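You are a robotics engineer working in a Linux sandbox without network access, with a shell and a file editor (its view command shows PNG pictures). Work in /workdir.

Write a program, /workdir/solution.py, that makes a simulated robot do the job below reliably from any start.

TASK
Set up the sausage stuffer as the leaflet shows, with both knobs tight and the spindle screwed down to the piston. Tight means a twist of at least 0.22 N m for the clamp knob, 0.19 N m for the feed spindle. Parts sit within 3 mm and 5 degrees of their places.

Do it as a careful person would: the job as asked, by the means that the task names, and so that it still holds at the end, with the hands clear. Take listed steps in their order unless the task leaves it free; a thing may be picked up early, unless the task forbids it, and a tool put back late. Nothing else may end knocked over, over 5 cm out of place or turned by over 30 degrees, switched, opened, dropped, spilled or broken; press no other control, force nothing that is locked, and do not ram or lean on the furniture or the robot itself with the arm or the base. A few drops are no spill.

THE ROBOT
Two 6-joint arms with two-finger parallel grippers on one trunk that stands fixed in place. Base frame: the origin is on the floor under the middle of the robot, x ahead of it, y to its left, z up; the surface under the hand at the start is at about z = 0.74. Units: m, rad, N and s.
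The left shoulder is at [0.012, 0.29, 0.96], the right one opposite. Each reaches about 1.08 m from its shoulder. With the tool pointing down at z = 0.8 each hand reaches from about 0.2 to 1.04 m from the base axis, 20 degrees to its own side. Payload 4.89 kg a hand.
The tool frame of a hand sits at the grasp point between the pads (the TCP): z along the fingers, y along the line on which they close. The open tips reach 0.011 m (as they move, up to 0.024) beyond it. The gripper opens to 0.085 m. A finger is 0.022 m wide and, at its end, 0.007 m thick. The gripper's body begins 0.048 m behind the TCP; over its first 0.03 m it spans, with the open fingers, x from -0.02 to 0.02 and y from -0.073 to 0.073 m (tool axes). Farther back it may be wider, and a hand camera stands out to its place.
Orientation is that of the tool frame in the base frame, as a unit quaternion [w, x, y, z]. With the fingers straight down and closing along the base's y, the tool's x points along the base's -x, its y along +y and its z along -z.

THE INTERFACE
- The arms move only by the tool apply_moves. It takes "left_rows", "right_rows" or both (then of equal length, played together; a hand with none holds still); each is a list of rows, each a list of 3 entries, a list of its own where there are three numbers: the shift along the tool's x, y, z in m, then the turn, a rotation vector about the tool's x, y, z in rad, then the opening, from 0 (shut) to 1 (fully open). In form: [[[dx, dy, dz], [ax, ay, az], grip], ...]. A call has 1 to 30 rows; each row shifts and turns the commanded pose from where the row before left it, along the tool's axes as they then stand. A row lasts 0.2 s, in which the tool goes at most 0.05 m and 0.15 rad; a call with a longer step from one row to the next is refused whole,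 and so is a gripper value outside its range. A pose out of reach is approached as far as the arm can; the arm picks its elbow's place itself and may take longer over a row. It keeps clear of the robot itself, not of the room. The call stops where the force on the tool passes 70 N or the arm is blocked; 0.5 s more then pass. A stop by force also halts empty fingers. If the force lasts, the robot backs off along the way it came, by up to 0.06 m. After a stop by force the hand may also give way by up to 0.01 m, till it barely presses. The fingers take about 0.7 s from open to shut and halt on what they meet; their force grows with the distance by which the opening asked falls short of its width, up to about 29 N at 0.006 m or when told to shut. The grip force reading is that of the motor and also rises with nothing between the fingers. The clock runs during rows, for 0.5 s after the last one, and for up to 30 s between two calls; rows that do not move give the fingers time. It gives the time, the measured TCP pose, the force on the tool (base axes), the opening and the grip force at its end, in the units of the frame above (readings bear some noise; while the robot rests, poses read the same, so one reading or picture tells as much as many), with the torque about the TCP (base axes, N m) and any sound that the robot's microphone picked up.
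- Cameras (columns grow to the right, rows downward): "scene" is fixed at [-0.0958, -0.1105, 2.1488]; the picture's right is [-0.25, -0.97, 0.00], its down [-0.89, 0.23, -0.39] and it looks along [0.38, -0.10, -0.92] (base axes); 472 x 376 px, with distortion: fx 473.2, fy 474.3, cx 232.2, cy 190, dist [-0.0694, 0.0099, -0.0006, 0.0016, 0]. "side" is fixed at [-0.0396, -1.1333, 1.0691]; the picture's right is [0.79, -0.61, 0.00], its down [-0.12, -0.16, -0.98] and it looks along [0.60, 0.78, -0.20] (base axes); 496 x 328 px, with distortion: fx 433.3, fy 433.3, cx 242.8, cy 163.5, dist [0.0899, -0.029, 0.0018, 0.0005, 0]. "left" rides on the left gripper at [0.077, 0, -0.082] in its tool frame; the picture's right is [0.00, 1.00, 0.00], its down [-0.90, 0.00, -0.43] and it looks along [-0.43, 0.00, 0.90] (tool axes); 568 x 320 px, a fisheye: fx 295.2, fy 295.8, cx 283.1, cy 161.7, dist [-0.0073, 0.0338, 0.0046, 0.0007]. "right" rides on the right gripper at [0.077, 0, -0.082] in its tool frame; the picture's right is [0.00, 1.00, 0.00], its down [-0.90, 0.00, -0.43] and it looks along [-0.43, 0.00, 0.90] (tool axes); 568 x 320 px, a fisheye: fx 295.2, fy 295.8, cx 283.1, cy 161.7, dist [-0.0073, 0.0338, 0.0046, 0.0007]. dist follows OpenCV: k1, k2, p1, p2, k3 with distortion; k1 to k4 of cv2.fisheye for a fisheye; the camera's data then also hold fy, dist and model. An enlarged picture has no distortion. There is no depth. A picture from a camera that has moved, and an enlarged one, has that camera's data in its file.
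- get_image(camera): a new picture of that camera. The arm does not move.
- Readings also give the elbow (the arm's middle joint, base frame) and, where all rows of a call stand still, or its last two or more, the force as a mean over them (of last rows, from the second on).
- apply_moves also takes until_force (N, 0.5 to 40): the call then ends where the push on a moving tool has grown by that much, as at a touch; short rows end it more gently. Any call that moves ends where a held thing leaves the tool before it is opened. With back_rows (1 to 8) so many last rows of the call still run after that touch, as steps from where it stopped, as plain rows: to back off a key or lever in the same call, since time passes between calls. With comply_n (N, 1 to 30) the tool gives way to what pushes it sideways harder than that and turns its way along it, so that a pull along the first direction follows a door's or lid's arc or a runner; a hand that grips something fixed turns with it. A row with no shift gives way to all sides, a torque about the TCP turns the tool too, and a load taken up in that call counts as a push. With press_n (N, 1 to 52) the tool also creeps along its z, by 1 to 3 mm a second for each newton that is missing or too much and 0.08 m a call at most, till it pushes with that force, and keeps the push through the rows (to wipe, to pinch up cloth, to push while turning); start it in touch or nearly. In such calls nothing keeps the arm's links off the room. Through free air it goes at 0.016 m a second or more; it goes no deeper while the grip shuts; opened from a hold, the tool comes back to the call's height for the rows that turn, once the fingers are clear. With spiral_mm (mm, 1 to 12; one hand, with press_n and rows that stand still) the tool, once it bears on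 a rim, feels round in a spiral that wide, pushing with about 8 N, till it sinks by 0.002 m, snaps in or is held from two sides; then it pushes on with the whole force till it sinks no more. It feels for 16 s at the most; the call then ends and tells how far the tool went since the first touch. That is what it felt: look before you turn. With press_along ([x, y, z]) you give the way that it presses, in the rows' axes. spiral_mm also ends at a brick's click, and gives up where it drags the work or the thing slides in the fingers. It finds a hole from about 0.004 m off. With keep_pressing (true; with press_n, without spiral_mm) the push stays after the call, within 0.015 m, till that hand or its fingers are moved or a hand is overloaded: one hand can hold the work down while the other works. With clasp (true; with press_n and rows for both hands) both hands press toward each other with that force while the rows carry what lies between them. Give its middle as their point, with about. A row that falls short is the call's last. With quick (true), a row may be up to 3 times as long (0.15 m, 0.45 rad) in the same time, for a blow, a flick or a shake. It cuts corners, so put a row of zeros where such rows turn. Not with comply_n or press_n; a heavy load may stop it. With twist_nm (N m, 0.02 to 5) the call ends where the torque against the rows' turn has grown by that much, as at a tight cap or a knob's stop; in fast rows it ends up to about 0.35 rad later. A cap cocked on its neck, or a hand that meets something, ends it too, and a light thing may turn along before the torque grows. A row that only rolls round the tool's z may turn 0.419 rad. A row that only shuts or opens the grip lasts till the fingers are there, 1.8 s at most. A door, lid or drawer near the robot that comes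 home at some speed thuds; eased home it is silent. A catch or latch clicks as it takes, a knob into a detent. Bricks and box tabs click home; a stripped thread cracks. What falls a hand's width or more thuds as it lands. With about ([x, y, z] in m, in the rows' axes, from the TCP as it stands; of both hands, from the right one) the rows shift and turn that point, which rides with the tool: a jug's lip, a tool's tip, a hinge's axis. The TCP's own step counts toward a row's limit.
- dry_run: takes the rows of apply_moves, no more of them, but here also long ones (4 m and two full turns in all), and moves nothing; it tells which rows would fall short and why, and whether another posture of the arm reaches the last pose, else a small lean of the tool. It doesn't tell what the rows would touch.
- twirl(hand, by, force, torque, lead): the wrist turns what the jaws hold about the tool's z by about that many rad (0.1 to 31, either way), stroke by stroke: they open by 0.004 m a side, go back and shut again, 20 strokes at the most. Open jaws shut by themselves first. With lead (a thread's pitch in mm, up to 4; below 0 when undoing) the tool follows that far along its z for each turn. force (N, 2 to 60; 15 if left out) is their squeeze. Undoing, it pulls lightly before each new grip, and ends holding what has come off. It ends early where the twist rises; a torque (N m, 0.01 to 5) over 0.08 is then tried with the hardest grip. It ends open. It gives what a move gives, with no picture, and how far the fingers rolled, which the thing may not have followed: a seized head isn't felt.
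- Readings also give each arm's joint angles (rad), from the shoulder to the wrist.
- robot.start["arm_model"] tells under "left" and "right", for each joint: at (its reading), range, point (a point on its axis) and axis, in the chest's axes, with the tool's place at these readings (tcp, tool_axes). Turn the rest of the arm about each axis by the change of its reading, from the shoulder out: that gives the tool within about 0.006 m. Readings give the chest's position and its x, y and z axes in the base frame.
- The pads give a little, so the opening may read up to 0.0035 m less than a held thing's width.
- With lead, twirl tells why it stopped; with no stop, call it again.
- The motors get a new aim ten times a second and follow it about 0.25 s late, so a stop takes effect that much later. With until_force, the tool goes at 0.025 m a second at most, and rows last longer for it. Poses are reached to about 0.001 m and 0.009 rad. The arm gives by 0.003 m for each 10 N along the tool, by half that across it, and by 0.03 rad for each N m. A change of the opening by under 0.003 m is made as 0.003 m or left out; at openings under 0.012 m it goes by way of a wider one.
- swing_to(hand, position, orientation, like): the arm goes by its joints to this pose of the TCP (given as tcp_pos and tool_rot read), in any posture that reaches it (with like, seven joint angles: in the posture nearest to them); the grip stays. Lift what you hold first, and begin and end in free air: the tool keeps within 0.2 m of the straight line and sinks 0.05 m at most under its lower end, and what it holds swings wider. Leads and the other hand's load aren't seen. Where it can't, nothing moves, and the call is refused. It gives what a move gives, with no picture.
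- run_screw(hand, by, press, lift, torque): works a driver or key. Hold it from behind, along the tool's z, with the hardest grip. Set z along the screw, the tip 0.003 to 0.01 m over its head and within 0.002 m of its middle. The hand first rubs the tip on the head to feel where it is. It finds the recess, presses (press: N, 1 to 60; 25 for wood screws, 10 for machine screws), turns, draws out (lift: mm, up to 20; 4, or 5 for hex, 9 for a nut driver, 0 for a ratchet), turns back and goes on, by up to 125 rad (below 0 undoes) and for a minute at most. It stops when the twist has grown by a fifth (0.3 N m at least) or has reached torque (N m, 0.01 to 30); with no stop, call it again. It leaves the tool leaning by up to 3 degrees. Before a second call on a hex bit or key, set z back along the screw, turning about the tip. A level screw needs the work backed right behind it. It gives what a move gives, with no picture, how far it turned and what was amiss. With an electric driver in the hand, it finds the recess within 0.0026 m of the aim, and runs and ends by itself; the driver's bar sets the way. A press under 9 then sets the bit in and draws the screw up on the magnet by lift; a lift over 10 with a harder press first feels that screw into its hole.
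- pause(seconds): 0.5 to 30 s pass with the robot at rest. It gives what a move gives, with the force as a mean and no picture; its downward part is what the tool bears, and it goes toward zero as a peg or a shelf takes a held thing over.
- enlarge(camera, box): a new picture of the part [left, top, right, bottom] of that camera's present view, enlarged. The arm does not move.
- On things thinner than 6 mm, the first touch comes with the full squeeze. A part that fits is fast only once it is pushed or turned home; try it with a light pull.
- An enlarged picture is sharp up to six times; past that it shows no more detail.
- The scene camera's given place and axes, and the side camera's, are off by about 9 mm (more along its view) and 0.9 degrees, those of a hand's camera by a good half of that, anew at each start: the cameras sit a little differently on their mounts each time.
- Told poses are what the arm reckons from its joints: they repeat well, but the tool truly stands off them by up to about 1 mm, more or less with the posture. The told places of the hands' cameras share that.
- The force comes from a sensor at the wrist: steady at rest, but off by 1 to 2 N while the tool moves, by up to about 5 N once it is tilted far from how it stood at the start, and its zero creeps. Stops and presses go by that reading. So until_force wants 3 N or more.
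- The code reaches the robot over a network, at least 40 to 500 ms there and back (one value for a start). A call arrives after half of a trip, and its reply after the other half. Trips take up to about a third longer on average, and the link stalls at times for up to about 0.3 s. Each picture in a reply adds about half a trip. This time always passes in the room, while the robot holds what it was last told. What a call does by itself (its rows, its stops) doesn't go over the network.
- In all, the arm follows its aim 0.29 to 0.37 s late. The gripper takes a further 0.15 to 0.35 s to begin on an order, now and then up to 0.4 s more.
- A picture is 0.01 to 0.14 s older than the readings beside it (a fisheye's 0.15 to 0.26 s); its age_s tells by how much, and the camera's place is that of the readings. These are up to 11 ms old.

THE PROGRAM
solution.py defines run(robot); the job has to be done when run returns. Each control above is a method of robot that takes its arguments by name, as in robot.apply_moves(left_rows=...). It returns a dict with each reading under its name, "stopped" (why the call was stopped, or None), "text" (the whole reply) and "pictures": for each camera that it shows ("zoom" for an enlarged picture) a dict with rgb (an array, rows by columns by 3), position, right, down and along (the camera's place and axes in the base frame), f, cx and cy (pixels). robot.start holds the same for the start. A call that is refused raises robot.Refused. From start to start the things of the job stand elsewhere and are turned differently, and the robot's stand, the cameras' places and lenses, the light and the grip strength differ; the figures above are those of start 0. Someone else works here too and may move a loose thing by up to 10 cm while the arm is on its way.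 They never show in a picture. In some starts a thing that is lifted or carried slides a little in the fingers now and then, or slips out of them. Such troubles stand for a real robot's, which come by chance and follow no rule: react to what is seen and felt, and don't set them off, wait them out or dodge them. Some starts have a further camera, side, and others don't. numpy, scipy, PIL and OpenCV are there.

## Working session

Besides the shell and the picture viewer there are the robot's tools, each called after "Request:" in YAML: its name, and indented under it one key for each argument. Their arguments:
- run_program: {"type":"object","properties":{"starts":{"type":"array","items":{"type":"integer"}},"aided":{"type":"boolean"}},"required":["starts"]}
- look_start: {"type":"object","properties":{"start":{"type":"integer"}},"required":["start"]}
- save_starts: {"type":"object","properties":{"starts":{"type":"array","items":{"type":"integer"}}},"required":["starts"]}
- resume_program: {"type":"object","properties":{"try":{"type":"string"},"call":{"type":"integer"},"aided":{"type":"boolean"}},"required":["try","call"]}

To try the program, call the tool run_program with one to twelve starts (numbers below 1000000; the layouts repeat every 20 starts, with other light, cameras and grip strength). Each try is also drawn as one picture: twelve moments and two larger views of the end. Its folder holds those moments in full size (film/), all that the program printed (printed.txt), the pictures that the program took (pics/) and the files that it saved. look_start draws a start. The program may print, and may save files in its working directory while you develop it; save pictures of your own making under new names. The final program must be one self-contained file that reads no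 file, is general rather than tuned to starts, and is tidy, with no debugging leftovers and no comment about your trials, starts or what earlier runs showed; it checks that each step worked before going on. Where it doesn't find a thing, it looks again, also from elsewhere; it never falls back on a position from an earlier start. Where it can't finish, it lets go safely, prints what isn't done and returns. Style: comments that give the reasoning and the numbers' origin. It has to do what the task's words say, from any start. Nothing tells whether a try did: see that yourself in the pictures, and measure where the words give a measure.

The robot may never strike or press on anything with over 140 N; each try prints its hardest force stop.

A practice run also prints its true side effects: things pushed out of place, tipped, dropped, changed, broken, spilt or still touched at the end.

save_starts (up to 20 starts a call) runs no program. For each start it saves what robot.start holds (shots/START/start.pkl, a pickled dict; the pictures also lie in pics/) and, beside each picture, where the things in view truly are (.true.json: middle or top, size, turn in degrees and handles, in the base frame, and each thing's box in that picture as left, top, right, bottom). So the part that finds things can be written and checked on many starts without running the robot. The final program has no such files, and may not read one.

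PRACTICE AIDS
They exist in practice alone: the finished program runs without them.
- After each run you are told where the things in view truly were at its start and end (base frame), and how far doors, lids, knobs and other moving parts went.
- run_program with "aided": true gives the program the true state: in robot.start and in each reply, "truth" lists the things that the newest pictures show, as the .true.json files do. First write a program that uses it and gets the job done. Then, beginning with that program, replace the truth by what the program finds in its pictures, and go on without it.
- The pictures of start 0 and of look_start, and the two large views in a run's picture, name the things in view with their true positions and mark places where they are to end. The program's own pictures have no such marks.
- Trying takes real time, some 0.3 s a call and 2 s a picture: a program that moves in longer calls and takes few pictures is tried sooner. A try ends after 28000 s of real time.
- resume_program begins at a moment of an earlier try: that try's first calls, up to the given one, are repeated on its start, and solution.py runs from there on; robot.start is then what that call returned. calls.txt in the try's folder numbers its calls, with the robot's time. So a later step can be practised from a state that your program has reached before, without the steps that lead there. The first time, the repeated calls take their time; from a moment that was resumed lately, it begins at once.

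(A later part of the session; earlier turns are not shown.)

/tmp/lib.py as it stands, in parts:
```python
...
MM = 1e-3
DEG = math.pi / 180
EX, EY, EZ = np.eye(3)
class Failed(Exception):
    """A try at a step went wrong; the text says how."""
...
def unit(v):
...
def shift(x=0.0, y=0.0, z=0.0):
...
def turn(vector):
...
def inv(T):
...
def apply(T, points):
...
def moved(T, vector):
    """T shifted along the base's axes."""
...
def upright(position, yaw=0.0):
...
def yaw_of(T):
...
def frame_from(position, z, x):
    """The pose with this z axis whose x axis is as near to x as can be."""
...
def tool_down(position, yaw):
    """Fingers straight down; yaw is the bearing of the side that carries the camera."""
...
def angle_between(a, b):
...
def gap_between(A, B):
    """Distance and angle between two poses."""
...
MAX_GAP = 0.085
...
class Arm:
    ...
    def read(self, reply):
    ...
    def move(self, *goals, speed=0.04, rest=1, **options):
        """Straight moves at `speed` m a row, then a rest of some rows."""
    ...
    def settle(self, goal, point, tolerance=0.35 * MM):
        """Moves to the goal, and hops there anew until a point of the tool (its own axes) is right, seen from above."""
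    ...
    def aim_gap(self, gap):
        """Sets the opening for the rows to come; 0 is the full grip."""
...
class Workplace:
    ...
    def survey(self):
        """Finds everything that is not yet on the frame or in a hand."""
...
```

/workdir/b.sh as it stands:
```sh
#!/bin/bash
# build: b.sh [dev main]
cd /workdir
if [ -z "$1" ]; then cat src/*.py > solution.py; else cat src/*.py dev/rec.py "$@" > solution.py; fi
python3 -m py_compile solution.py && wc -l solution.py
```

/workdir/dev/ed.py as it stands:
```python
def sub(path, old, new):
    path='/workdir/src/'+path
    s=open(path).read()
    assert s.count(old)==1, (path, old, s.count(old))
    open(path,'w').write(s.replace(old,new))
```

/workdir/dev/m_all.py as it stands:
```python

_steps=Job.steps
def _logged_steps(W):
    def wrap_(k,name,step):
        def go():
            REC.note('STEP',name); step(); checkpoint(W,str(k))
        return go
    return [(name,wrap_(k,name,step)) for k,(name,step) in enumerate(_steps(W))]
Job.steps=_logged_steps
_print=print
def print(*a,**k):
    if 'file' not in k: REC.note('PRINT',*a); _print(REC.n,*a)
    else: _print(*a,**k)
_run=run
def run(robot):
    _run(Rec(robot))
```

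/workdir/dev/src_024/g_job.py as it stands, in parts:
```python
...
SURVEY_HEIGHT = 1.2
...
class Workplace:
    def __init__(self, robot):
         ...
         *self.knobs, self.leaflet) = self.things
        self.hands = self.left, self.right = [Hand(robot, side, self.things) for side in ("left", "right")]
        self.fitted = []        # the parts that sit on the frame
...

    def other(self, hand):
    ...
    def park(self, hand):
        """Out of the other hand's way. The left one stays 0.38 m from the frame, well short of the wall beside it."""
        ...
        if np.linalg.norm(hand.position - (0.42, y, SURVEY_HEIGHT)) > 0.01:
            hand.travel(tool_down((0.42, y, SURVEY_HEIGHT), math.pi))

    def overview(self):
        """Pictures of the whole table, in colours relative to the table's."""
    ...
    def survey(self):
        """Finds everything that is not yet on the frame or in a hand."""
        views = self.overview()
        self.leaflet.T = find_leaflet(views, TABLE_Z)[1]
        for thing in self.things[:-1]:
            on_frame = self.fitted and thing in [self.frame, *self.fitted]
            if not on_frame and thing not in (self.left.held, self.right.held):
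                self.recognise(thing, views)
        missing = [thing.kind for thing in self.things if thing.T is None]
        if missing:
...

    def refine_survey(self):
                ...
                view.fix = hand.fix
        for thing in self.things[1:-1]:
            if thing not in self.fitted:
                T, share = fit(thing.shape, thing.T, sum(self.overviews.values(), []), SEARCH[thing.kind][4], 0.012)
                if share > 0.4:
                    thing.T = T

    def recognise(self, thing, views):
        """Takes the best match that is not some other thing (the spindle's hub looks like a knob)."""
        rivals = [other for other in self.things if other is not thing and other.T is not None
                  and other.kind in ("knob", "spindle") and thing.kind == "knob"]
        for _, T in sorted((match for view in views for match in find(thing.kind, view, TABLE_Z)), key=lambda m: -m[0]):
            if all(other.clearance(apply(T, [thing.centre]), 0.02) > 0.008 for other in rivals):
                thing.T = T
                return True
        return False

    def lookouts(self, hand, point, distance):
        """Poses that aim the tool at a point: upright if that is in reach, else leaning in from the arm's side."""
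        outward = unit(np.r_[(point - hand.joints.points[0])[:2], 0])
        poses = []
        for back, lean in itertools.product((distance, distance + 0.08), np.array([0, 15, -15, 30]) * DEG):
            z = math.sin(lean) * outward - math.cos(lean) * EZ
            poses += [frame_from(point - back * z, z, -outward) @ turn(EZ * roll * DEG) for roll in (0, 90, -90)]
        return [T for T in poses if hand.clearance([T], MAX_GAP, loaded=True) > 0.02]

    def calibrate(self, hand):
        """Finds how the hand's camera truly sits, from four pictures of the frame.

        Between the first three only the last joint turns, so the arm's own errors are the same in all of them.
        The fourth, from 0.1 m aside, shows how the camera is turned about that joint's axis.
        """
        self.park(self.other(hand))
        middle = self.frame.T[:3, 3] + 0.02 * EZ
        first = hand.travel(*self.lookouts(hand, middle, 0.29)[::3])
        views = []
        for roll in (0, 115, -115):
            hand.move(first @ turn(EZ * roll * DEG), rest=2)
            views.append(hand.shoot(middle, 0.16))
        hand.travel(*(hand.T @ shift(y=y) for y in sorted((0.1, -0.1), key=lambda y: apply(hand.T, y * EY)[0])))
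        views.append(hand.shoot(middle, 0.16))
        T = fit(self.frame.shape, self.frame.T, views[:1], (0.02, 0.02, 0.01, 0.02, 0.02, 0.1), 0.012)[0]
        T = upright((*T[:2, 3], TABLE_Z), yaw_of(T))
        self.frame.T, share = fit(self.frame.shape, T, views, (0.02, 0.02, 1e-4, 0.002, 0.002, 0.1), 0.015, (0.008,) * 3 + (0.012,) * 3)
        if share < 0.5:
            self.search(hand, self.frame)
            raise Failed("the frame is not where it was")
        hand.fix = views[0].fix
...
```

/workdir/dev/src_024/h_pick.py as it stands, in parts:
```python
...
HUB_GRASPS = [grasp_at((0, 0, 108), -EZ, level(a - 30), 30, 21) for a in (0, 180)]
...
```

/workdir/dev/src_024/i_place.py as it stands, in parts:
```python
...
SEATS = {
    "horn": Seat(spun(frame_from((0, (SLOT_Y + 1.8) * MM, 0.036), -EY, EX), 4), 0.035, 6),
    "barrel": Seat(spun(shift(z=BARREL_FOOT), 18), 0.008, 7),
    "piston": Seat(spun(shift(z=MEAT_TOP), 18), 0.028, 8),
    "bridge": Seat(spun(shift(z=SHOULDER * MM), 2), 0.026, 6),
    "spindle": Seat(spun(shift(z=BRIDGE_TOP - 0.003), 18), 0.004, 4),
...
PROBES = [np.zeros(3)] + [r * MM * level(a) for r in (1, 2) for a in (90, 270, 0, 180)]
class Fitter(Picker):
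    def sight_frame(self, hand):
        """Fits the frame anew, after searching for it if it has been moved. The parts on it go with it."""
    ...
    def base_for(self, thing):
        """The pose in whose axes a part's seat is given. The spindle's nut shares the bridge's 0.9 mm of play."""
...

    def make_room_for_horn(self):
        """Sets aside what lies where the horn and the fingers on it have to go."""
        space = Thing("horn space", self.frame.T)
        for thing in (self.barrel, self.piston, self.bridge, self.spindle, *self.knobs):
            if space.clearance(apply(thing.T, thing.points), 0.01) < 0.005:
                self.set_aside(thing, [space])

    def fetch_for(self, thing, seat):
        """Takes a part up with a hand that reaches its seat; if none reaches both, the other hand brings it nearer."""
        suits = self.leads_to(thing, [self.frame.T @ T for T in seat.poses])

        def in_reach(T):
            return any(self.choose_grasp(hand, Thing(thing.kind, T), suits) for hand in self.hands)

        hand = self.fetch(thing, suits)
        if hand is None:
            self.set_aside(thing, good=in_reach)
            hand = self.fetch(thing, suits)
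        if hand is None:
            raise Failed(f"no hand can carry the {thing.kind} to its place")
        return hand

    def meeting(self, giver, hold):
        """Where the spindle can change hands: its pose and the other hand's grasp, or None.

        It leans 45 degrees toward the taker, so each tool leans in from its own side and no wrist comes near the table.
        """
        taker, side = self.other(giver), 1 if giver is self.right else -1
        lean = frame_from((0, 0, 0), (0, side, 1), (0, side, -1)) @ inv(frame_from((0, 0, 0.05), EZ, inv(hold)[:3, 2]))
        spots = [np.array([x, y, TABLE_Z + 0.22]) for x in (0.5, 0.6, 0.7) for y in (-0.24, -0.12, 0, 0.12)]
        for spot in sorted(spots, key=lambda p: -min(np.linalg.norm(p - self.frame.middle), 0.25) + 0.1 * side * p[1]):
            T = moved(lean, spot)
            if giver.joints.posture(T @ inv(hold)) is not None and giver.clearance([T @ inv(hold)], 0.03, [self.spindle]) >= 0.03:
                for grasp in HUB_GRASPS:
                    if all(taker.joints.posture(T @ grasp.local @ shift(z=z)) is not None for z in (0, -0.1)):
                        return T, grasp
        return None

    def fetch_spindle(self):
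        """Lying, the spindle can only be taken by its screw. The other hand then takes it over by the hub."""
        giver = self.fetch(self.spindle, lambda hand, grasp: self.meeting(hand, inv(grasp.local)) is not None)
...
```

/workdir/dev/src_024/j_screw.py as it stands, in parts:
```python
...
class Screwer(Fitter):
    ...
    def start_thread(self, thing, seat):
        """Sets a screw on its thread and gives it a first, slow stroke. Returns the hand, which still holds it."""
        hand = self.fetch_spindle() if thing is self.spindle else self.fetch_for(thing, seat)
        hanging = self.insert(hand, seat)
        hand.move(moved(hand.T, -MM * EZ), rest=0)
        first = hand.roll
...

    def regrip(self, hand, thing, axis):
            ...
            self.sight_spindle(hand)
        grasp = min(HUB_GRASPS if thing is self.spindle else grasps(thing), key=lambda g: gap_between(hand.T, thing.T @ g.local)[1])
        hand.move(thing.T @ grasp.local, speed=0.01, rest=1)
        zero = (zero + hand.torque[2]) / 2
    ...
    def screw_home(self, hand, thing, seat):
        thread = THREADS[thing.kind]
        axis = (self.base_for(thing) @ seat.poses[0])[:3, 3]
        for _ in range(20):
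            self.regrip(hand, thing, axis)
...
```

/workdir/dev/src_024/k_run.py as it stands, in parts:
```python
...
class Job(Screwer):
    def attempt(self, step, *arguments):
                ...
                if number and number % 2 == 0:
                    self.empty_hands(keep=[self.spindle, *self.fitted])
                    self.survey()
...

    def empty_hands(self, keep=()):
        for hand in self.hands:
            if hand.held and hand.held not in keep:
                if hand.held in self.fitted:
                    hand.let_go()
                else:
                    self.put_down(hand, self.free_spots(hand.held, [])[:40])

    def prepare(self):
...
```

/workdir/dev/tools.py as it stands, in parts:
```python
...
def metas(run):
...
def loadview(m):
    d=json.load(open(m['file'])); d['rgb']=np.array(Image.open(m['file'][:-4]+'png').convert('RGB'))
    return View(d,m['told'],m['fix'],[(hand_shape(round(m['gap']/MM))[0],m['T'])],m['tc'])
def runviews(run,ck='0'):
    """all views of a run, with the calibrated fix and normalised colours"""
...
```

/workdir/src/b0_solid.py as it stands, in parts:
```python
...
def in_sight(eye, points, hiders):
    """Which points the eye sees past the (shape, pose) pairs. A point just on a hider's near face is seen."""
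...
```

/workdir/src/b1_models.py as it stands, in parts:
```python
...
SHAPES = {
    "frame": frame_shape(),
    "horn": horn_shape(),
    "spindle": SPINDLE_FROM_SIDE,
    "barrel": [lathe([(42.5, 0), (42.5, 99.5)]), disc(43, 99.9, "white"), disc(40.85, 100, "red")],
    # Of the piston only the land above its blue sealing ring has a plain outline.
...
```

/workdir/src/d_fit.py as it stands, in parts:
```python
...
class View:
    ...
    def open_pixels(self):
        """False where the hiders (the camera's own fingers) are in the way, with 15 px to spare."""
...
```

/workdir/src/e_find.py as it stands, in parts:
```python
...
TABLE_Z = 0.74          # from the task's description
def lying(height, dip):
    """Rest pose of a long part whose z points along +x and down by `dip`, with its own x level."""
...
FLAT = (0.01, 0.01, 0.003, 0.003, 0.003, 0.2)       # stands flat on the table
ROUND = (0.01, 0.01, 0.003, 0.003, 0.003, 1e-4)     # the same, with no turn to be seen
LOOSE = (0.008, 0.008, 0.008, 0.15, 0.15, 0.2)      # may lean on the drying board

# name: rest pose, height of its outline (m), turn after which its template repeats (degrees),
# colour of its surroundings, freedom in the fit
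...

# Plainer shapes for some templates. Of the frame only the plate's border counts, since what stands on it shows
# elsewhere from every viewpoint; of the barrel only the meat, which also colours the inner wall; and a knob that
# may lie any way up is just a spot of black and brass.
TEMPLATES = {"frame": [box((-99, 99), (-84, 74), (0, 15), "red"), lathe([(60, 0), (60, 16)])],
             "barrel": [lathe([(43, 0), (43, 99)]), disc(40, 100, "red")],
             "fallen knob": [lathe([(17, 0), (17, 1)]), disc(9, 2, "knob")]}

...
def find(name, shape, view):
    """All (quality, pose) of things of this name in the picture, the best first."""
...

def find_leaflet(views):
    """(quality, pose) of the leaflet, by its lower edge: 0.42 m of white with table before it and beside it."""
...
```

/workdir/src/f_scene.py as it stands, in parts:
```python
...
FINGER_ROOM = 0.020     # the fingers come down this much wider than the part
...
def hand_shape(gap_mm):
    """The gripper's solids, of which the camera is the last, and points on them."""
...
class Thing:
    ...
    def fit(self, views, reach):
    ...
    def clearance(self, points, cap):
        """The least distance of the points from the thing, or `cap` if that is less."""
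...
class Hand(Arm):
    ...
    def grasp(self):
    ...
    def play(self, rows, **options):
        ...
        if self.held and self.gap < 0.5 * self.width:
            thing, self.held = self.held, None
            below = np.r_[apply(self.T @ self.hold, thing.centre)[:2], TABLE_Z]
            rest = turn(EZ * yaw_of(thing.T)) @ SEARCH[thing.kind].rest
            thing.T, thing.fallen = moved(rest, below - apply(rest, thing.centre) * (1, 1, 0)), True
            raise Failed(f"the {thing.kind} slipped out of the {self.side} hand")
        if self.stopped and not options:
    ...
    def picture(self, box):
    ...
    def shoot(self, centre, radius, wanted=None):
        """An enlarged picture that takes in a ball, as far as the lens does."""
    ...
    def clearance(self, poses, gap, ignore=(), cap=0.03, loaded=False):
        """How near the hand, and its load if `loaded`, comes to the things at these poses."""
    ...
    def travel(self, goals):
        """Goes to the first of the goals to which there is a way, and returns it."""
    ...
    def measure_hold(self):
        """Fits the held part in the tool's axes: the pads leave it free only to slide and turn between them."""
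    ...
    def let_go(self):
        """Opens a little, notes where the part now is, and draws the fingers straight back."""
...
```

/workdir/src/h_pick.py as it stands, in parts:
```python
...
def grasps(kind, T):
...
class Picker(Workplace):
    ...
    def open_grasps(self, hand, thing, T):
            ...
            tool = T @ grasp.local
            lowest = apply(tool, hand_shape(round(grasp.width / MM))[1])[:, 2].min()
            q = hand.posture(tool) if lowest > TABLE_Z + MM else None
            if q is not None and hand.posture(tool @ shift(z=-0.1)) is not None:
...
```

```bash
cd /workdir && cat > /tmp/e3.py <<'E'
exec(open('/workdir/dev/ed.py').read())
sub('f_scene.py','''            thing, self.held = self.held, None
            below = np.r_[apply(self.T @ self.hold, thing.centre)[:2], TABLE_Z]
            rest = turn(EZ * yaw_of(thing.T)) @ SEARCH[thing.kind].rest
            thing.T, thing.fallen = moved(rest, below - apply(rest, thing.centre) * (1, 1, 0)), True
''','''            thing, self.held, T = self.held, None, self.T @ self.hold
            thing.T, thing.fallen = moved(T, EZ * (TABLE_Z - apply(T, thing.points)[:, 2].min())), True
''')
sub('h_pick.py','''            lowest = apply(tool, hand_shape(round(grasp.width / MM))[1])[:, 2].min()
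''','''            lowest = min(apply(tool, hand_shape(round((grasp.width + more) / MM))[1])[:, 2].min() for more in (0, FINGER_ROOM))
''')
s=open('/workdir/src/e_find.py').read()
a=s.index('# name: rest pose'); b=s.index('# Plainer shapes')
s=s[:a]+'''# How a thing rests; the height of its outline (m); the turn after which its template repeats (degrees); the colour
# of its surroundings; and its freedom in the fit.
Search = namedtuple("Search", "rest height period around freedom")
SEARCH = {
    "frame": Search(np.eye(4), 0.015, 180, "not red", FLAT),
    "barrel": Search(np.eye(4), 0.100, 0, "not red", ROUND),
    "bridge": Search(np.eye(4), 0.010, 180, "not red", FLAT),
    "piston": Search(np.eye(4), 0.012, 0, "ground", ROUND),
    "horn": Search(lying(0.020, 5 * DEG), 0.016, 360, "ground", LOOSE),
    "spindle": Search(lying(0.007, -6 * DEG), 0.014, 360, "ground", LOOSE),
    "knob": Search(np.eye(4), 0.014, 0, "ground", FLAT),
    "fallen knob": Search(np.eye(4), 0.016, 0, "not knob", LOOSE),
    "board": Search(np.eye(4), 0.006, 180, "not blue", FLAT),
}

'''+s[b:]
open('/workdir/src/e_find.py','w').write(s)

sub('g_job.py','''        self.hands = self.left''','''        self.parts = self.things[2:-1]
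        self.hands = self.left''')
sub('g_job.py','''hand.travel(tool_down((0.42, y, SURVEY_HEIGHT), math.pi))''','''hand.travel([tool_down((0.42, y, SURVEY_HEIGHT), math.pi)])''')
sub('g_job.py','''find_leaflet(views, TABLE_Z)''','''find_leaflet(views)''')
sub('g_job.py','''        for thing in self.things[1:-1]:
            if thing not in self.fitted:
                T, share = fit(thing.shape, thing.T, sum(self.overviews.values(), []), SEARCH[thing.kind][4], 0.012)
                if share > 0.4:
                    thing.T = T
''','''        for thing in (self.board, *self.parts):
            T, share = fit(thing.shape, thing.T, sum(self.overviews.values(), []), thing.freedom, 0.012)
            if share > 0.4:
                thing.T = T
''')
s=open('/workdir/src/g_job.py').read()
a=s.index('    def recognise(')
s=s[:a]+'''    def recognise(self, thing, views):
        """Takes the best match that is not some other part (the spindle's hub, for one, looks like a knob)."""
        rivals = [other for other in self.parts if thing.kind == "knob" and other is not thing and other.T is not None]
        matches = [match for view in views for match in find(thing.search_name, thing.shape, view)]
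        for _, T in sorted(matches, key=lambda match: -match[0]):
            if all(other.clearance(apply(T, [thing.centre]), 0.02) > 0.006 for other in rivals):
                thing.T = T
                return True
        return False

    def lookouts(self, hand, thing, distance, rolls=(0, 90, -90)):
        """Poses that aim the tool at a thing: those with the freest view first, and of these the near and upright."""
        outward = unit(np.r_[(thing.middle - hand.joints.points[0])[:2], 0])
        points, hiders = apply(thing.T, thing.points[::3]), hand.hiders(thing)
        poses = []
        for back, lean in itertools.product((distance, distance + 0.08), np.array([0, 15, -15, 30]) * DEG):
            z = math.sin(lean) * outward - math.cos(lean) * EZ
            poses += [frame_from(thing.middle - back * z, z, -outward) @ turn(EZ * roll * DEG) for roll in rolls]
        poses.sort(key=lambda T: -round(3 * in_sight((T @ hand.mount)[:3, 3], points, hiders).mean()))
        return (T for T in poses if hand.clearance([T], MAX_GAP, loaded=True) > 0.02)

    def calibrate(self, hand):
        """Finds how the hand's camera truly sits, from four pictures of the frame.

        Between the first three only the last joint turns, so the arm's own errors are the same in all of them.
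        The fourth, from 0.1 m aside, shows how the camera is turned about that joint's axis.
        """
        self.park(self.other(hand))
        middle = self.frame.T[:3, 3] + 0.02 * EZ
        first = hand.travel(self.lookouts(hand, self.frame, 0.215, rolls=[0]))
        views = []
        for roll in (0, 115, -115):
            hand.move(first @ turn(EZ * roll * DEG), rest=2)
            views.append(hand.shoot(middle, 0.16))
        hand.travel(sorted((hand.T @ shift(y=y) for y in (0.1, -0.1)), key=lambda T: T[0, 3]))
        views.append(hand.shoot(middle, 0.16))
        T = fit(self.frame.shape, self.frame.T, views[:1], (0.02, 0.02, 0.01, 0.02, 0.02, 0.1), 0.012)[0]
        self.frame.T, share = fit(self.frame.shape, upright((*T[:2, 3], TABLE_Z), yaw_of(T)), views,
                                  (0.02, 0.02, 1e-4, 0.002, 0.002, 0.1), 0.015, camera_freedom=(0.008,) * 3 + (0.012,) * 3)
        if share < 0.5:
            self.search(hand, self.frame)
            raise Failed("the frame is not where it was")
        hand.fix = views[0].fix

    def check(self, hand, thing, reach, earlier=()):
        """Fits a thing in a new picture. Returns all its pictures so far, or none if it is not where it was."""
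        view = hand.shoot(thing.middle, thing.radius + 0.025, thing)
        T, share = thing.fit([view], reach)
        if share < 0.5:
            return []
        thing.T = T
        if earlier:
            # Pictures from elsewhere tell the distance better, provided that they show the thing at the same place.
            T, joint_share = thing.fit([view, *earlier], reach)
            if joint_share > max(0.5, share - 0.2):
                thing.T = T
                return [view, *earlier]
        return [view]

    def locate(self, hand, thing):
        """Fits a thing from 0.16 m above it, after searching for it if it is not where it was."""
        self.park(self.other(hand))
        hand.aim_gap(MAX_GAP)
        for _ in range(3):
            first = hand.travel(self.lookouts(hand, thing, 0.16))
            views = self.check(hand, thing, 0.012)
            if views and thing.freedom is LOOSE:
                # It may lean on something. A quarter turn moves the camera by 0.11 m, which shows its height.
                hand.travel(T for T in self.lookouts(hand, thing, 0.16) if gap_between(T, first)[1] > 60 * DEG)
                views = self.check(hand, thing, 0.008, views)
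            if views:
                return views
            self.search(hand, thing)
        raise Failed(f"the {thing.kind} is not clear to see")

    def search(self, hand, thing):
        """Looks for a thing 0.12 m round its last place, and then all over the table."""
        hand.travel(self.lookouts(hand, thing, 0.3))
        if not self.recognise(thing, [hand.shoot(thing.middle, thing.radius + 0.12)]):
            if not self.recognise(thing, self.overview()):
                raise Failed(f"the {thing.kind} is nowhere to be seen")
            self.park(self.other(hand))
'''
open('/workdir/src/g_job.py','w').write(s)

s=open('/workdir/src/i_place.py').read()
a=s.index('    def make_room_for_horn(')
s=s[:a]+'''    def make_room_for_horn(self):
        """Sets aside what lies where the horn and the fingers on it have to go."""
        space = Thing("horn space", self.frame.T)
        for thing in self.parts:
            if thing is not self.horn and space.clearance(apply(thing.T, thing.points), 0.01) < 0.005:
                self.set_aside(thing)

    def insert(self, thing, seat):
        """Fetches a part and lowers it into its seat by feel; where it meets a rim it is lifted and tried aside.

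        Returns the hand, which still holds it, and the upward force that it read while the part hung free.
        """
        targets = [self.frame.T @ T for T in seat.poses]
        hand = self.bring(thing, targets)
        seatings = self.seatings(hand, thing, hand.grasp, targets)
        if not seatings:
            raise Failed(f"the {thing.kind} cannot be set in its place as it is held")
        target = inv(self.frame.T) @ seatings[0]

        def goal(height, offset=0):
            return self.base_for(thing) @ moved(target, offset + height * EZ) @ inv(hand.hold)

        def height():
            return (inv(self.frame.T) @ hand.T @ hand.hold)[2, 3] - target[2, 3]

        thing.fallen = False
        hand.travel([goal(seat.entry + 0.012)])
        hanging = hand.force[2]
        for offset in PROBES:
            hand.measure_hold()
            self.sight_frame(hand)
            if thing is self.spindle:
                self.check(hand, self.bridge, 0.003)
            hand.settle(goal(seat.entry + 0.0025, offset), hand.hold[:3, 3])
            hand.move(goal(max(seat.entry - 0.005, 0.002), offset), speed=0.0007, rest=0, until_force=4)
            if not hand.stopped:
                hand.move(goal(-0.005, offset), speed=0.002, rest=0, until_force=seat.push)
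            hand.measure_hold()
            if hand.stopped and height() < 0.0015:
                return hand, hanging
            hand.move(moved(hand.T, (seat.entry + 0.012 - height()) * EZ), speed=0.005, rest=2)
        raise Failed(f"the {thing.kind} does not go into its place")

    def confirm(self, hand, thing, place):
        """Looks at a part that has been let go, and in doubt from other sides too: the task allows 3 mm and 5 degrees."""
        views, lookouts = [], self.lookouts(hand, thing, 0.13)
        for number in range(3):
            if number:
                hand.aim_gap(MAX_GAP)
                hand.travel(lookouts)
            self.sight_frame(hand)
            views = self.check(hand, thing, 0.004, views)
            miss = inv(self.frame.T @ place) @ thing.T
            if views and np.linalg.norm(miss[:3, 3]) < 0.003 and angle_between(miss[:3, 2], EZ) < 5 * DEG:
                return
        raise Failed(f"the {thing.kind} is not seen in its place")

    def fit_part(self, thing):
        seat = SEATS[thing.kind]
        hand, _ = self.insert(thing, seat)
        hand.let_go()
        self.confirm(hand, thing, seat.poses[0])
        self.fitted.append(thing)
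'''
open('/workdir/src/i_place.py','w').write(s)

sub('j_screw.py','''        hand = self.fetch_spindle() if thing is self.spindle else self.fetch_for(thing, seat)
        hanging = self.insert(hand, seat)
''','''        hand, hanging = self.insert(thing, seat)
''')
sub('j_screw.py','''        grasp = min(HUB_GRASPS if thing is self.spindle else grasps(thing), key=lambda g: gap_between(hand.T, thing.T @ g.local)[1])
''','''        grasp = min(SCREW_GRASPS[thing.kind], key=lambda g: gap_between(hand.T, thing.T @ g.local)[1])
''')
sub('j_screw.py','''        axis = (self.base_for(thing) @ seat.poses[0])[:3, 3]
''','''        if hand.held is None:
            # After a failed try the hand comes back from wherever it is.
            self.park(self.other(hand))
            hand.aim_gap(hand.width + FINGER_ROOM)
            hand.travel(thing.T @ grasp.local @ shift(z=-0.04) for grasp in SCREW_GRASPS[thing.kind])
            self.sight_frame(hand)
        axis = (self.base_for(thing) @ seat.poses[0])[:3, 3]
''')
sub('k_run.py','''self.empty_hands(keep=[self.spindle, *self.fitted])''','''self.empty_hands()''')
sub('k_run.py','''    def empty_hands(self, keep=()):
        for hand in self.hands:
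            if hand.held and hand.held not in keep:
                if hand.held in self.fitted:
                    hand.let_go()
                else:
                    self.put_down(hand, self.free_spots(hand.held, [])[:40])
''','''    def empty_hands(self):
        for hand in self.hands:
            if hand.held in self.fitted:
                hand.let_go()
            elif hand.held:
                self.put_down(hand, hand.position)
''')
sub('g_job.py','''            on_frame = self.fitted and thing in [self.frame, *self.fitted]
            if not on_frame and thing not in (self.left.held, self.right.held):
                self.recognise(thing, views)
''','''            if not (self.fitted and thing in [self.frame, *self.fitted]):
                self.recognise(thing, views)
''')
sub('g_job.py','''"""Finds everything that is not yet on the frame or in a hand."""''','''"""Finds everything that is not yet put together."""''')
E
python3 /tmp/e3.py && grep -n "travel(" src/*.py | cut -c1-150 && ./b.sh dev/m_all.py
```

```text
src/f_scene.py:159:    def travel(self, goals):
src/g_job.py:42:            hand.travel([tool_down((0.42, y, SURVEY_HEIGHT), math.pi)])
src/g_job.py:117:        first = hand.travel(self.lookouts(hand, self.frame, 0.215, rolls=[0]))
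src/g_job.py:122:        hand.travel(sorted((hand.T @ shift(y=y) for y in (0.1, -0.1)), key=lambda T: T[0, 3]))
src/g_job.py:152:            first = hand.travel(self.lookouts(hand, thing, 0.16))
src/g_job.py:156:                hand.travel(T for T in self.lookouts(hand, thing, 0.16) if gap_between(T, first)[1] > 60 * DEG)
src/g_job.py:165:        hand.travel(self.lookouts(hand, thing, 0.3))
src/h_pick.py:100:        hand.travel([thing.T @ grasp.local @ shift(z=-0.05)])
src/h_pick.py:108:            hand.travel([thing.T @ grasp.local @ shift(z=-0.05)])
src/h_pick.py:139:        giver.travel([T @ inv(giver.hold)])
src/h_pick.py:143:        taker.travel([thing.T @ hold.local @ shift(z=-0.1)])
src/h_pick.py:174:        above = hand.travel(moved(T @ inv(hand.hold), 0.025 * EZ) for T in spots)
src/i_place.py:75:        hand.travel([goal(seat.entry + 0.012)])
src/i_place.py:98:                hand.travel(lookouts)
src/j_screw.py:93:            hand.travel(thing.T @ grasp.local @ shift(z=-0.04) for grasp in SCREW_GRASPS[thing.kind])
1767 solution.py
```

Request:
run_program:
  starts: [0,4]
  aided: true

```text
start 0: the program ran to its end; ended at 260 s after 98 calls; force stops 0; side effects: none; picture: runs/025_start0/film.png
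truly, at the start (base frame, m): stuffer frame middle [0.484, -0.242, 0.834], turned 177.0 degrees; stuffing horn middle [0.328, -0.534, 0.753], turned -136.0 degrees; filled barrel middle [0.449, -0.044, 0.79], turned -145.0 degrees; piston middle [0.674, -0.023, 0.756], turned 47.0 degrees; bridge middle [0.417, 0.116, 0.747], turned 37.0 degrees; clamp knob middle [0.48, -0.534, 0.75], turned 2.0 degrees; clamp knob middle [0.318, -0.238, 0.75], turned -114.0 degrees; feed spindle middle [0.35, -0.424, 0.766], turned -168.0 degrees; drying board middle [0.436, -0.427, 0.759], turned -97.0 degrees; leaflet middle [0.74, -0.588, 0.873], turned -92.0 degrees
truly, at the end (base frame, m): stuffer frame middle [0.484, -0.242, 0.834], turned 177.0 degrees; stuffing horn middle [0.328, -0.534, 0.753], turned -136.0 degrees; filled barrel middle [0.449, -0.044, 0.79], turned -145.0 degrees; piston middle [0.674, -0.023, 0.756], turned 47.0 degrees; bridge middle [0.417, 0.116, 0.747], turned 37.0 degrees; clamp knob middle [0.48, -0.534, 0.75], turned 2.0 degrees; clamp knob middle [0.318, -0.238, 0.75], turned -114.0 degrees; feed spindle middle [0.35, -0.424, 0.766], turned -168.0 degrees
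solution.py:729: RuntimeWarning: invalid value encountered in divide
  return [(look, mask / mask.sum()) for look, mask in masks]
14 Try 1: not seen: knob, knob.
30 Try 2: not seen: knob, knob.
46 Try 3: not seen: knob, knob.
62 Try 4: not seen: knob, knob.
78 Try 5: not seen: knob, knob.
94 Try 6: not seen: knob, knob.
94 Not done: finding the parts, fitting the horn, fitting the barrel, fitting the piston, fitting the bridge, screwing the first knob tight, screwing the second knob tight, screwing the spindle tight

start 4: the program ran to its end; ended at 294 s after 98 calls; force stops 0; side effects: none; picture: runs/025_start4/film.png
truly, at the start (base frame, m): stuffer frame middle [0.806, 0.016, 0.834], turned -107.0 degrees; stuffing horn middle [0.617, -0.302, 0.753], turned -88.0 degrees; filled barrel middle [0.565, 0.124, 0.79], turned -165.0 degrees; piston middle [0.87, 0.279, 0.756], turned 159.0 degrees; bridge middle [0.642, 0.29, 0.747], turned -97.0 degrees; clamp knob middle [0.714, -0.353, 0.75], turned -68.0 degrees; clamp knob middle [0.486, -0.256, 0.75], turned -177.0 degrees; feed spindle middle [0.558, -0.026, 0.752], turned 163.0 degrees; drying board middle [0.65, -0.22, 0.759], turned -90.0 degrees; leaflet middle [1.018, -0.345, 0.873], turned -85.0 degrees
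truly, at the end (base frame, m): stuffer frame middle [0.806, 0.016, 0.834], turned -107.0 degrees; stuffing horn middle [0.617, -0.302, 0.753], turned -88.0 degrees; filled barrel middle [0.565, 0.124, 0.79], turned -165.0 degrees; piston middle [0.87, 0.279, 0.756], turned 159.0 degrees; bridge middle [0.642, 0.29, 0.747], turned -97.0 degrees; clamp knob middle [0.714, -0.353, 0.75], turned -68.0 degrees; clamp knob middle [0.486, -0.256, 0.75], turned -177.0 degrees; feed spindle middle [0.558, -0.026, 0.752], turned 163.0 degrees
solution.py:729: RuntimeWarning: invalid value encountered in divide
  return [(look, mask / mask.sum()) for look, mask in masks]
14 Try 1: not seen: knob, knob.
30 Try 2: not seen: knob, knob.
46 Try 3: not seen: knob, knob.
62 Try 4: not seen: knob, knob.
78 Try 5: not seen: knob, knob.
94 Try 6: not seen: knob, knob.
94 Not done: finding the parts, fitting the horn, fitting the barrel, fitting the piston, fitting the bridge, screwing the first knob tight, screwing the second knob tight, screwing the spindle tight
```

```bash
cd /workdir && cat > /tmp/e4.py <<'E'
exec(open('/workdir/dev/ed.py').read())
sub('e_find.py','''             "fallen knob": [lathe''','''             "knob": SHAPES["knob"][:1],
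             "fallen knob": [lathe''')
sub('e_find.py','''# elsewhere from every viewpoint; of the barrel only the meat, which also colours the inner wall; and a knob that
# may lie any way up is just a spot of black and brass.''','''# elsewhere from every viewpoint; of the barrel only the meat, which also colours the inner wall; of a knob only its
# head; and one that may lie any way up is just a spot of black and brass.''')
E
python3 /tmp/e4.py; cat > dev/t_survey.py <<'E'
exec(open('/workdir/dev/tools.py').read())
for run in sys.argv[1:]:
    vs,st=runviews(run); ks=sorted(vs)[:8]; views=[vs[k] for k in ks]
    class R: start=st['start']
    W=Workplace(R); W.overview=lambda: views; W.survey()
    print(run,[round(np.linalg.norm(t.middle-apply(T,t.centre))*1000) for t,T in zip(W.things,st['T'])])
E
python3 dev/t_survey.py 023_start0 023_start4 024_start9 && ./b.sh dev/m_all.py
```

```text
Traceback (most recent call last):
  File "/workdir/dev/t_survey.py", line 5, in <module>
    W=Workplace(R); W.overview=lambda: views; W.survey()
                                              ~~~~~~~~^^
  File "/tmp/lib.py", line 1069, in survey
    raise Failed(f"not seen: {', '.join(missing)}")
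Failed: not seen: frame, board, horn, spindle, knob
```

```bash
cd /workdir && cat > /tmp/k6.py <<'E'
exec(open('/workdir/dev/tools.py').read())
for run in ('023_start0','024_start9'):
    m=metas(run); print([(k,m[k]['file'] is not None) for k in sorted(m)[:12]], len(m), len(glob.glob(f'/workdir/runs/{run}/pics/*zoom.json')))
E
python3 /tmp/k6.py; df -h /workdir | tail -1; du -sh runs
```

```text
[(4, True), (5, True), (7, True), (8, True), (10, True), (11, True), (13, True), (14, True), (20, True), (22, True), (25, True), (28, True)] 124 124
[(4, True), (5, True), (7, True), (8, True), (10, True), (11, True), (13, True), (14, True), (20, True), (22, True), (25, True), (28, True)] 83 83
/dev/vda        252G  2.9G   79G   4% /
1.5G	runs
```

```bash
cd /workdir && cat > /tmp/k6.py <<'E'
exec(open('/workdir/dev/tools.py').read())
vs,st=runviews('023_start0'); ks=sorted(vs)[:8]
for k in ks: print(k,vs[k].meta['side'],vs[k].meta['tc'],np.median(vs[k].rgb,axis=(0,1)),vs[k].open_pixels().mean(),vs[k].meta['file'][-16:])
E
python3 /tmp/k6.py
```

```text
4 left [111.429 132.463 142.68 ] [1.029 1.018 1.013] 0.9700456258678833 cs/005_zoom.json
5 left [111.429 132.463 142.68 ] [1.092 1.031 0.964] 0.9696488791906368 cs/006_zoom.json
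7 left [111.429 132.463 142.68 ] [1.055 1.04  1.043] 0.9700456258678833 cs/008_zoom.json
8 left [111.429 132.463 142.68 ] [1.118 1.086 1.013] 0.9696488791906368 cs/009_zoom.json
10 right [118.456 135.314 142.152] [1.272 1.193 1.113] 0.0 cs/012_zoom.json
11 right [118.456 135.314 142.152] [1.028 1.027 1.024] 0.0 cs/013_zoom.json
13 right [118.456 135.314 142.152] [1.278 1.229 1.2  ] 0.0 cs/015_zoom.json
14 right [118.456 135.314 142.152] [1.036 1.029 1.031] 0.0 cs/016_zoom.json
```

```bash
cd /workdir && sed -i "s/\[(hand_shape(round(m\['gap'\]\/MM))\[0\],/[(hand_shape(round(m['gap']\/MM))[0][:-1],/" dev/tools.py && python3 dev/t_survey.py 023_start0 023_start4 024_start9 && ./b.sh dev/m_all.py
```

```text
023_start0 [1, 6, 125, 7, 7, 5, 5, 5, 5, 7]
023_start4 [1, 6, 7, 5, 4, 6, 2, 248, 248, 1]
024_start9 [0, 1, 0, 1, 2, 2, 2, 3, 1, 13]
1768 solution.py
```

Request:
run_program:
  starts: [0,4]
  aided: true

```text
start 0: the program ran to its end; ended at 565 s after 328 calls; force stops 0; side effects: none; picture: runs/026_start0/film.png
truly, at the start (base frame, m): stuffer frame middle [0.484, -0.242, 0.834], turned 177.0 degrees; stuffing horn middle [0.328, -0.534, 0.753], turned -136.0 degrees; filled barrel middle [0.449, -0.044, 0.79], turned -145.0 degrees; piston middle [0.674, -0.023, 0.756], turned 47.0 degrees; bridge middle [0.417, 0.116, 0.747], turned 37.0 degrees; clamp knob middle [0.48, -0.534, 0.75], turned 2.0 degrees; clamp knob middle [0.318, -0.238, 0.75], turned -114.0 degrees; feed spindle middle [0.35, -0.424, 0.766], turned -168.0 degrees; drying board middle [0.436, -0.427, 0.759], turned -97.0 degrees; leaflet middle [0.74, -0.588, 0.873], turned -92.0 degrees
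truly, at the end (base frame, m): stuffer frame middle [0.484, -0.242, 0.834], turned 177.0 degrees; stuffing horn middle [0.491, -0.121, 0.774], turned 177.0 degrees; filled barrel middle [0.484, -0.247, 0.842], turned 91.0 degrees; piston middle [0.484, -0.247, 0.88], turned 24.0 degrees; bridge middle [0.484, -0.248, 0.909], turned -3.0 degrees; clamp knob middle [0.48, -0.534, 0.75], turned 2.0 degrees; clamp knob middle [0.364, -0.26, 0.757], turned -101.0 degrees; feed spindle middle [0.35, -0.424, 0.766], turned -168.0 degrees
182 Try 1: the knob slipped out of the right hand.
194 Try 2: no hand finds a hold on the knob.
216 Try 3: no hand finds a hold on the knob.
260 Try 4: no hand finds a hold on the knob.
282 Try 5: no hand finds a hold on the knob.
326 Try 6: no hand finds a hold on the knob.
326 Not done: screwing the first knob tight, screwing the second knob tight, screwing the spindle tight

start 4: the program ran to its end; ended at 1306 s after 460 calls; force stops 0; side effects: none; picture: runs/026_start4/film.png
truly, at the start (base frame, m): stuffer frame middle [0.806, 0.016, 0.834], turned -107.0 degrees; stuffing horn middle [0.617, -0.302, 0.753], turned -88.0 degrees; filled barrel middle [0.565, 0.124, 0.79], turned -165.0 degrees; piston middle [0.87, 0.279, 0.756], turned 159.0 degrees; bridge middle [0.642, 0.29, 0.747], turned -97.0 degrees; clamp knob middle [0.714, -0.353, 0.75], turned -68.0 degrees; clamp knob middle [0.486, -0.256, 0.75], turned -177.0 degrees; feed spindle middle [0.558, -0.026, 0.752], turned 163.0 degrees; drying board middle [0.65, -0.22, 0.759], turned -90.0 degrees; leaflet middle [1.018, -0.345, 0.873], turned -85.0 degrees
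truly, at the end (base frame, m): stuffer frame middle [0.806, 0.016, 0.834], turned -107.0 degrees; stuffing horn middle [0.69, 0.051, 0.774], turned -107.0 degrees; filled barrel middle [0.811, 0.015, 0.842], turned -131.0 degrees; piston middle [0.812, 0.014, 0.88], turned 108.0 degrees; bridge middle [0.812, 0.015, 0.909], turned 73.0 degrees; clamp knob middle [0.831, 0.082, 0.926], turned 58.0 degrees; clamp knob middle [0.791, -0.052, 0.926], turned -61.0 degrees; feed spindle middle [0.572, -0.023, 0.752], turned -107.0 degrees
162 Try 1: the bridge was moved.
376 Try 1: the right hand finds no way to where it has to go.
377 Try 2: the right hand finds no way to where it has to go.
414 Try 3: the right hand finds no way to where it has to go.
415 Try 4: the right hand finds no way to where it has to go.
451 Try 5: the right hand finds no way to where it has to go.
452 Try 6: the right hand finds no way to where it has to go.
452 Not done: screwing the spindle tight
```

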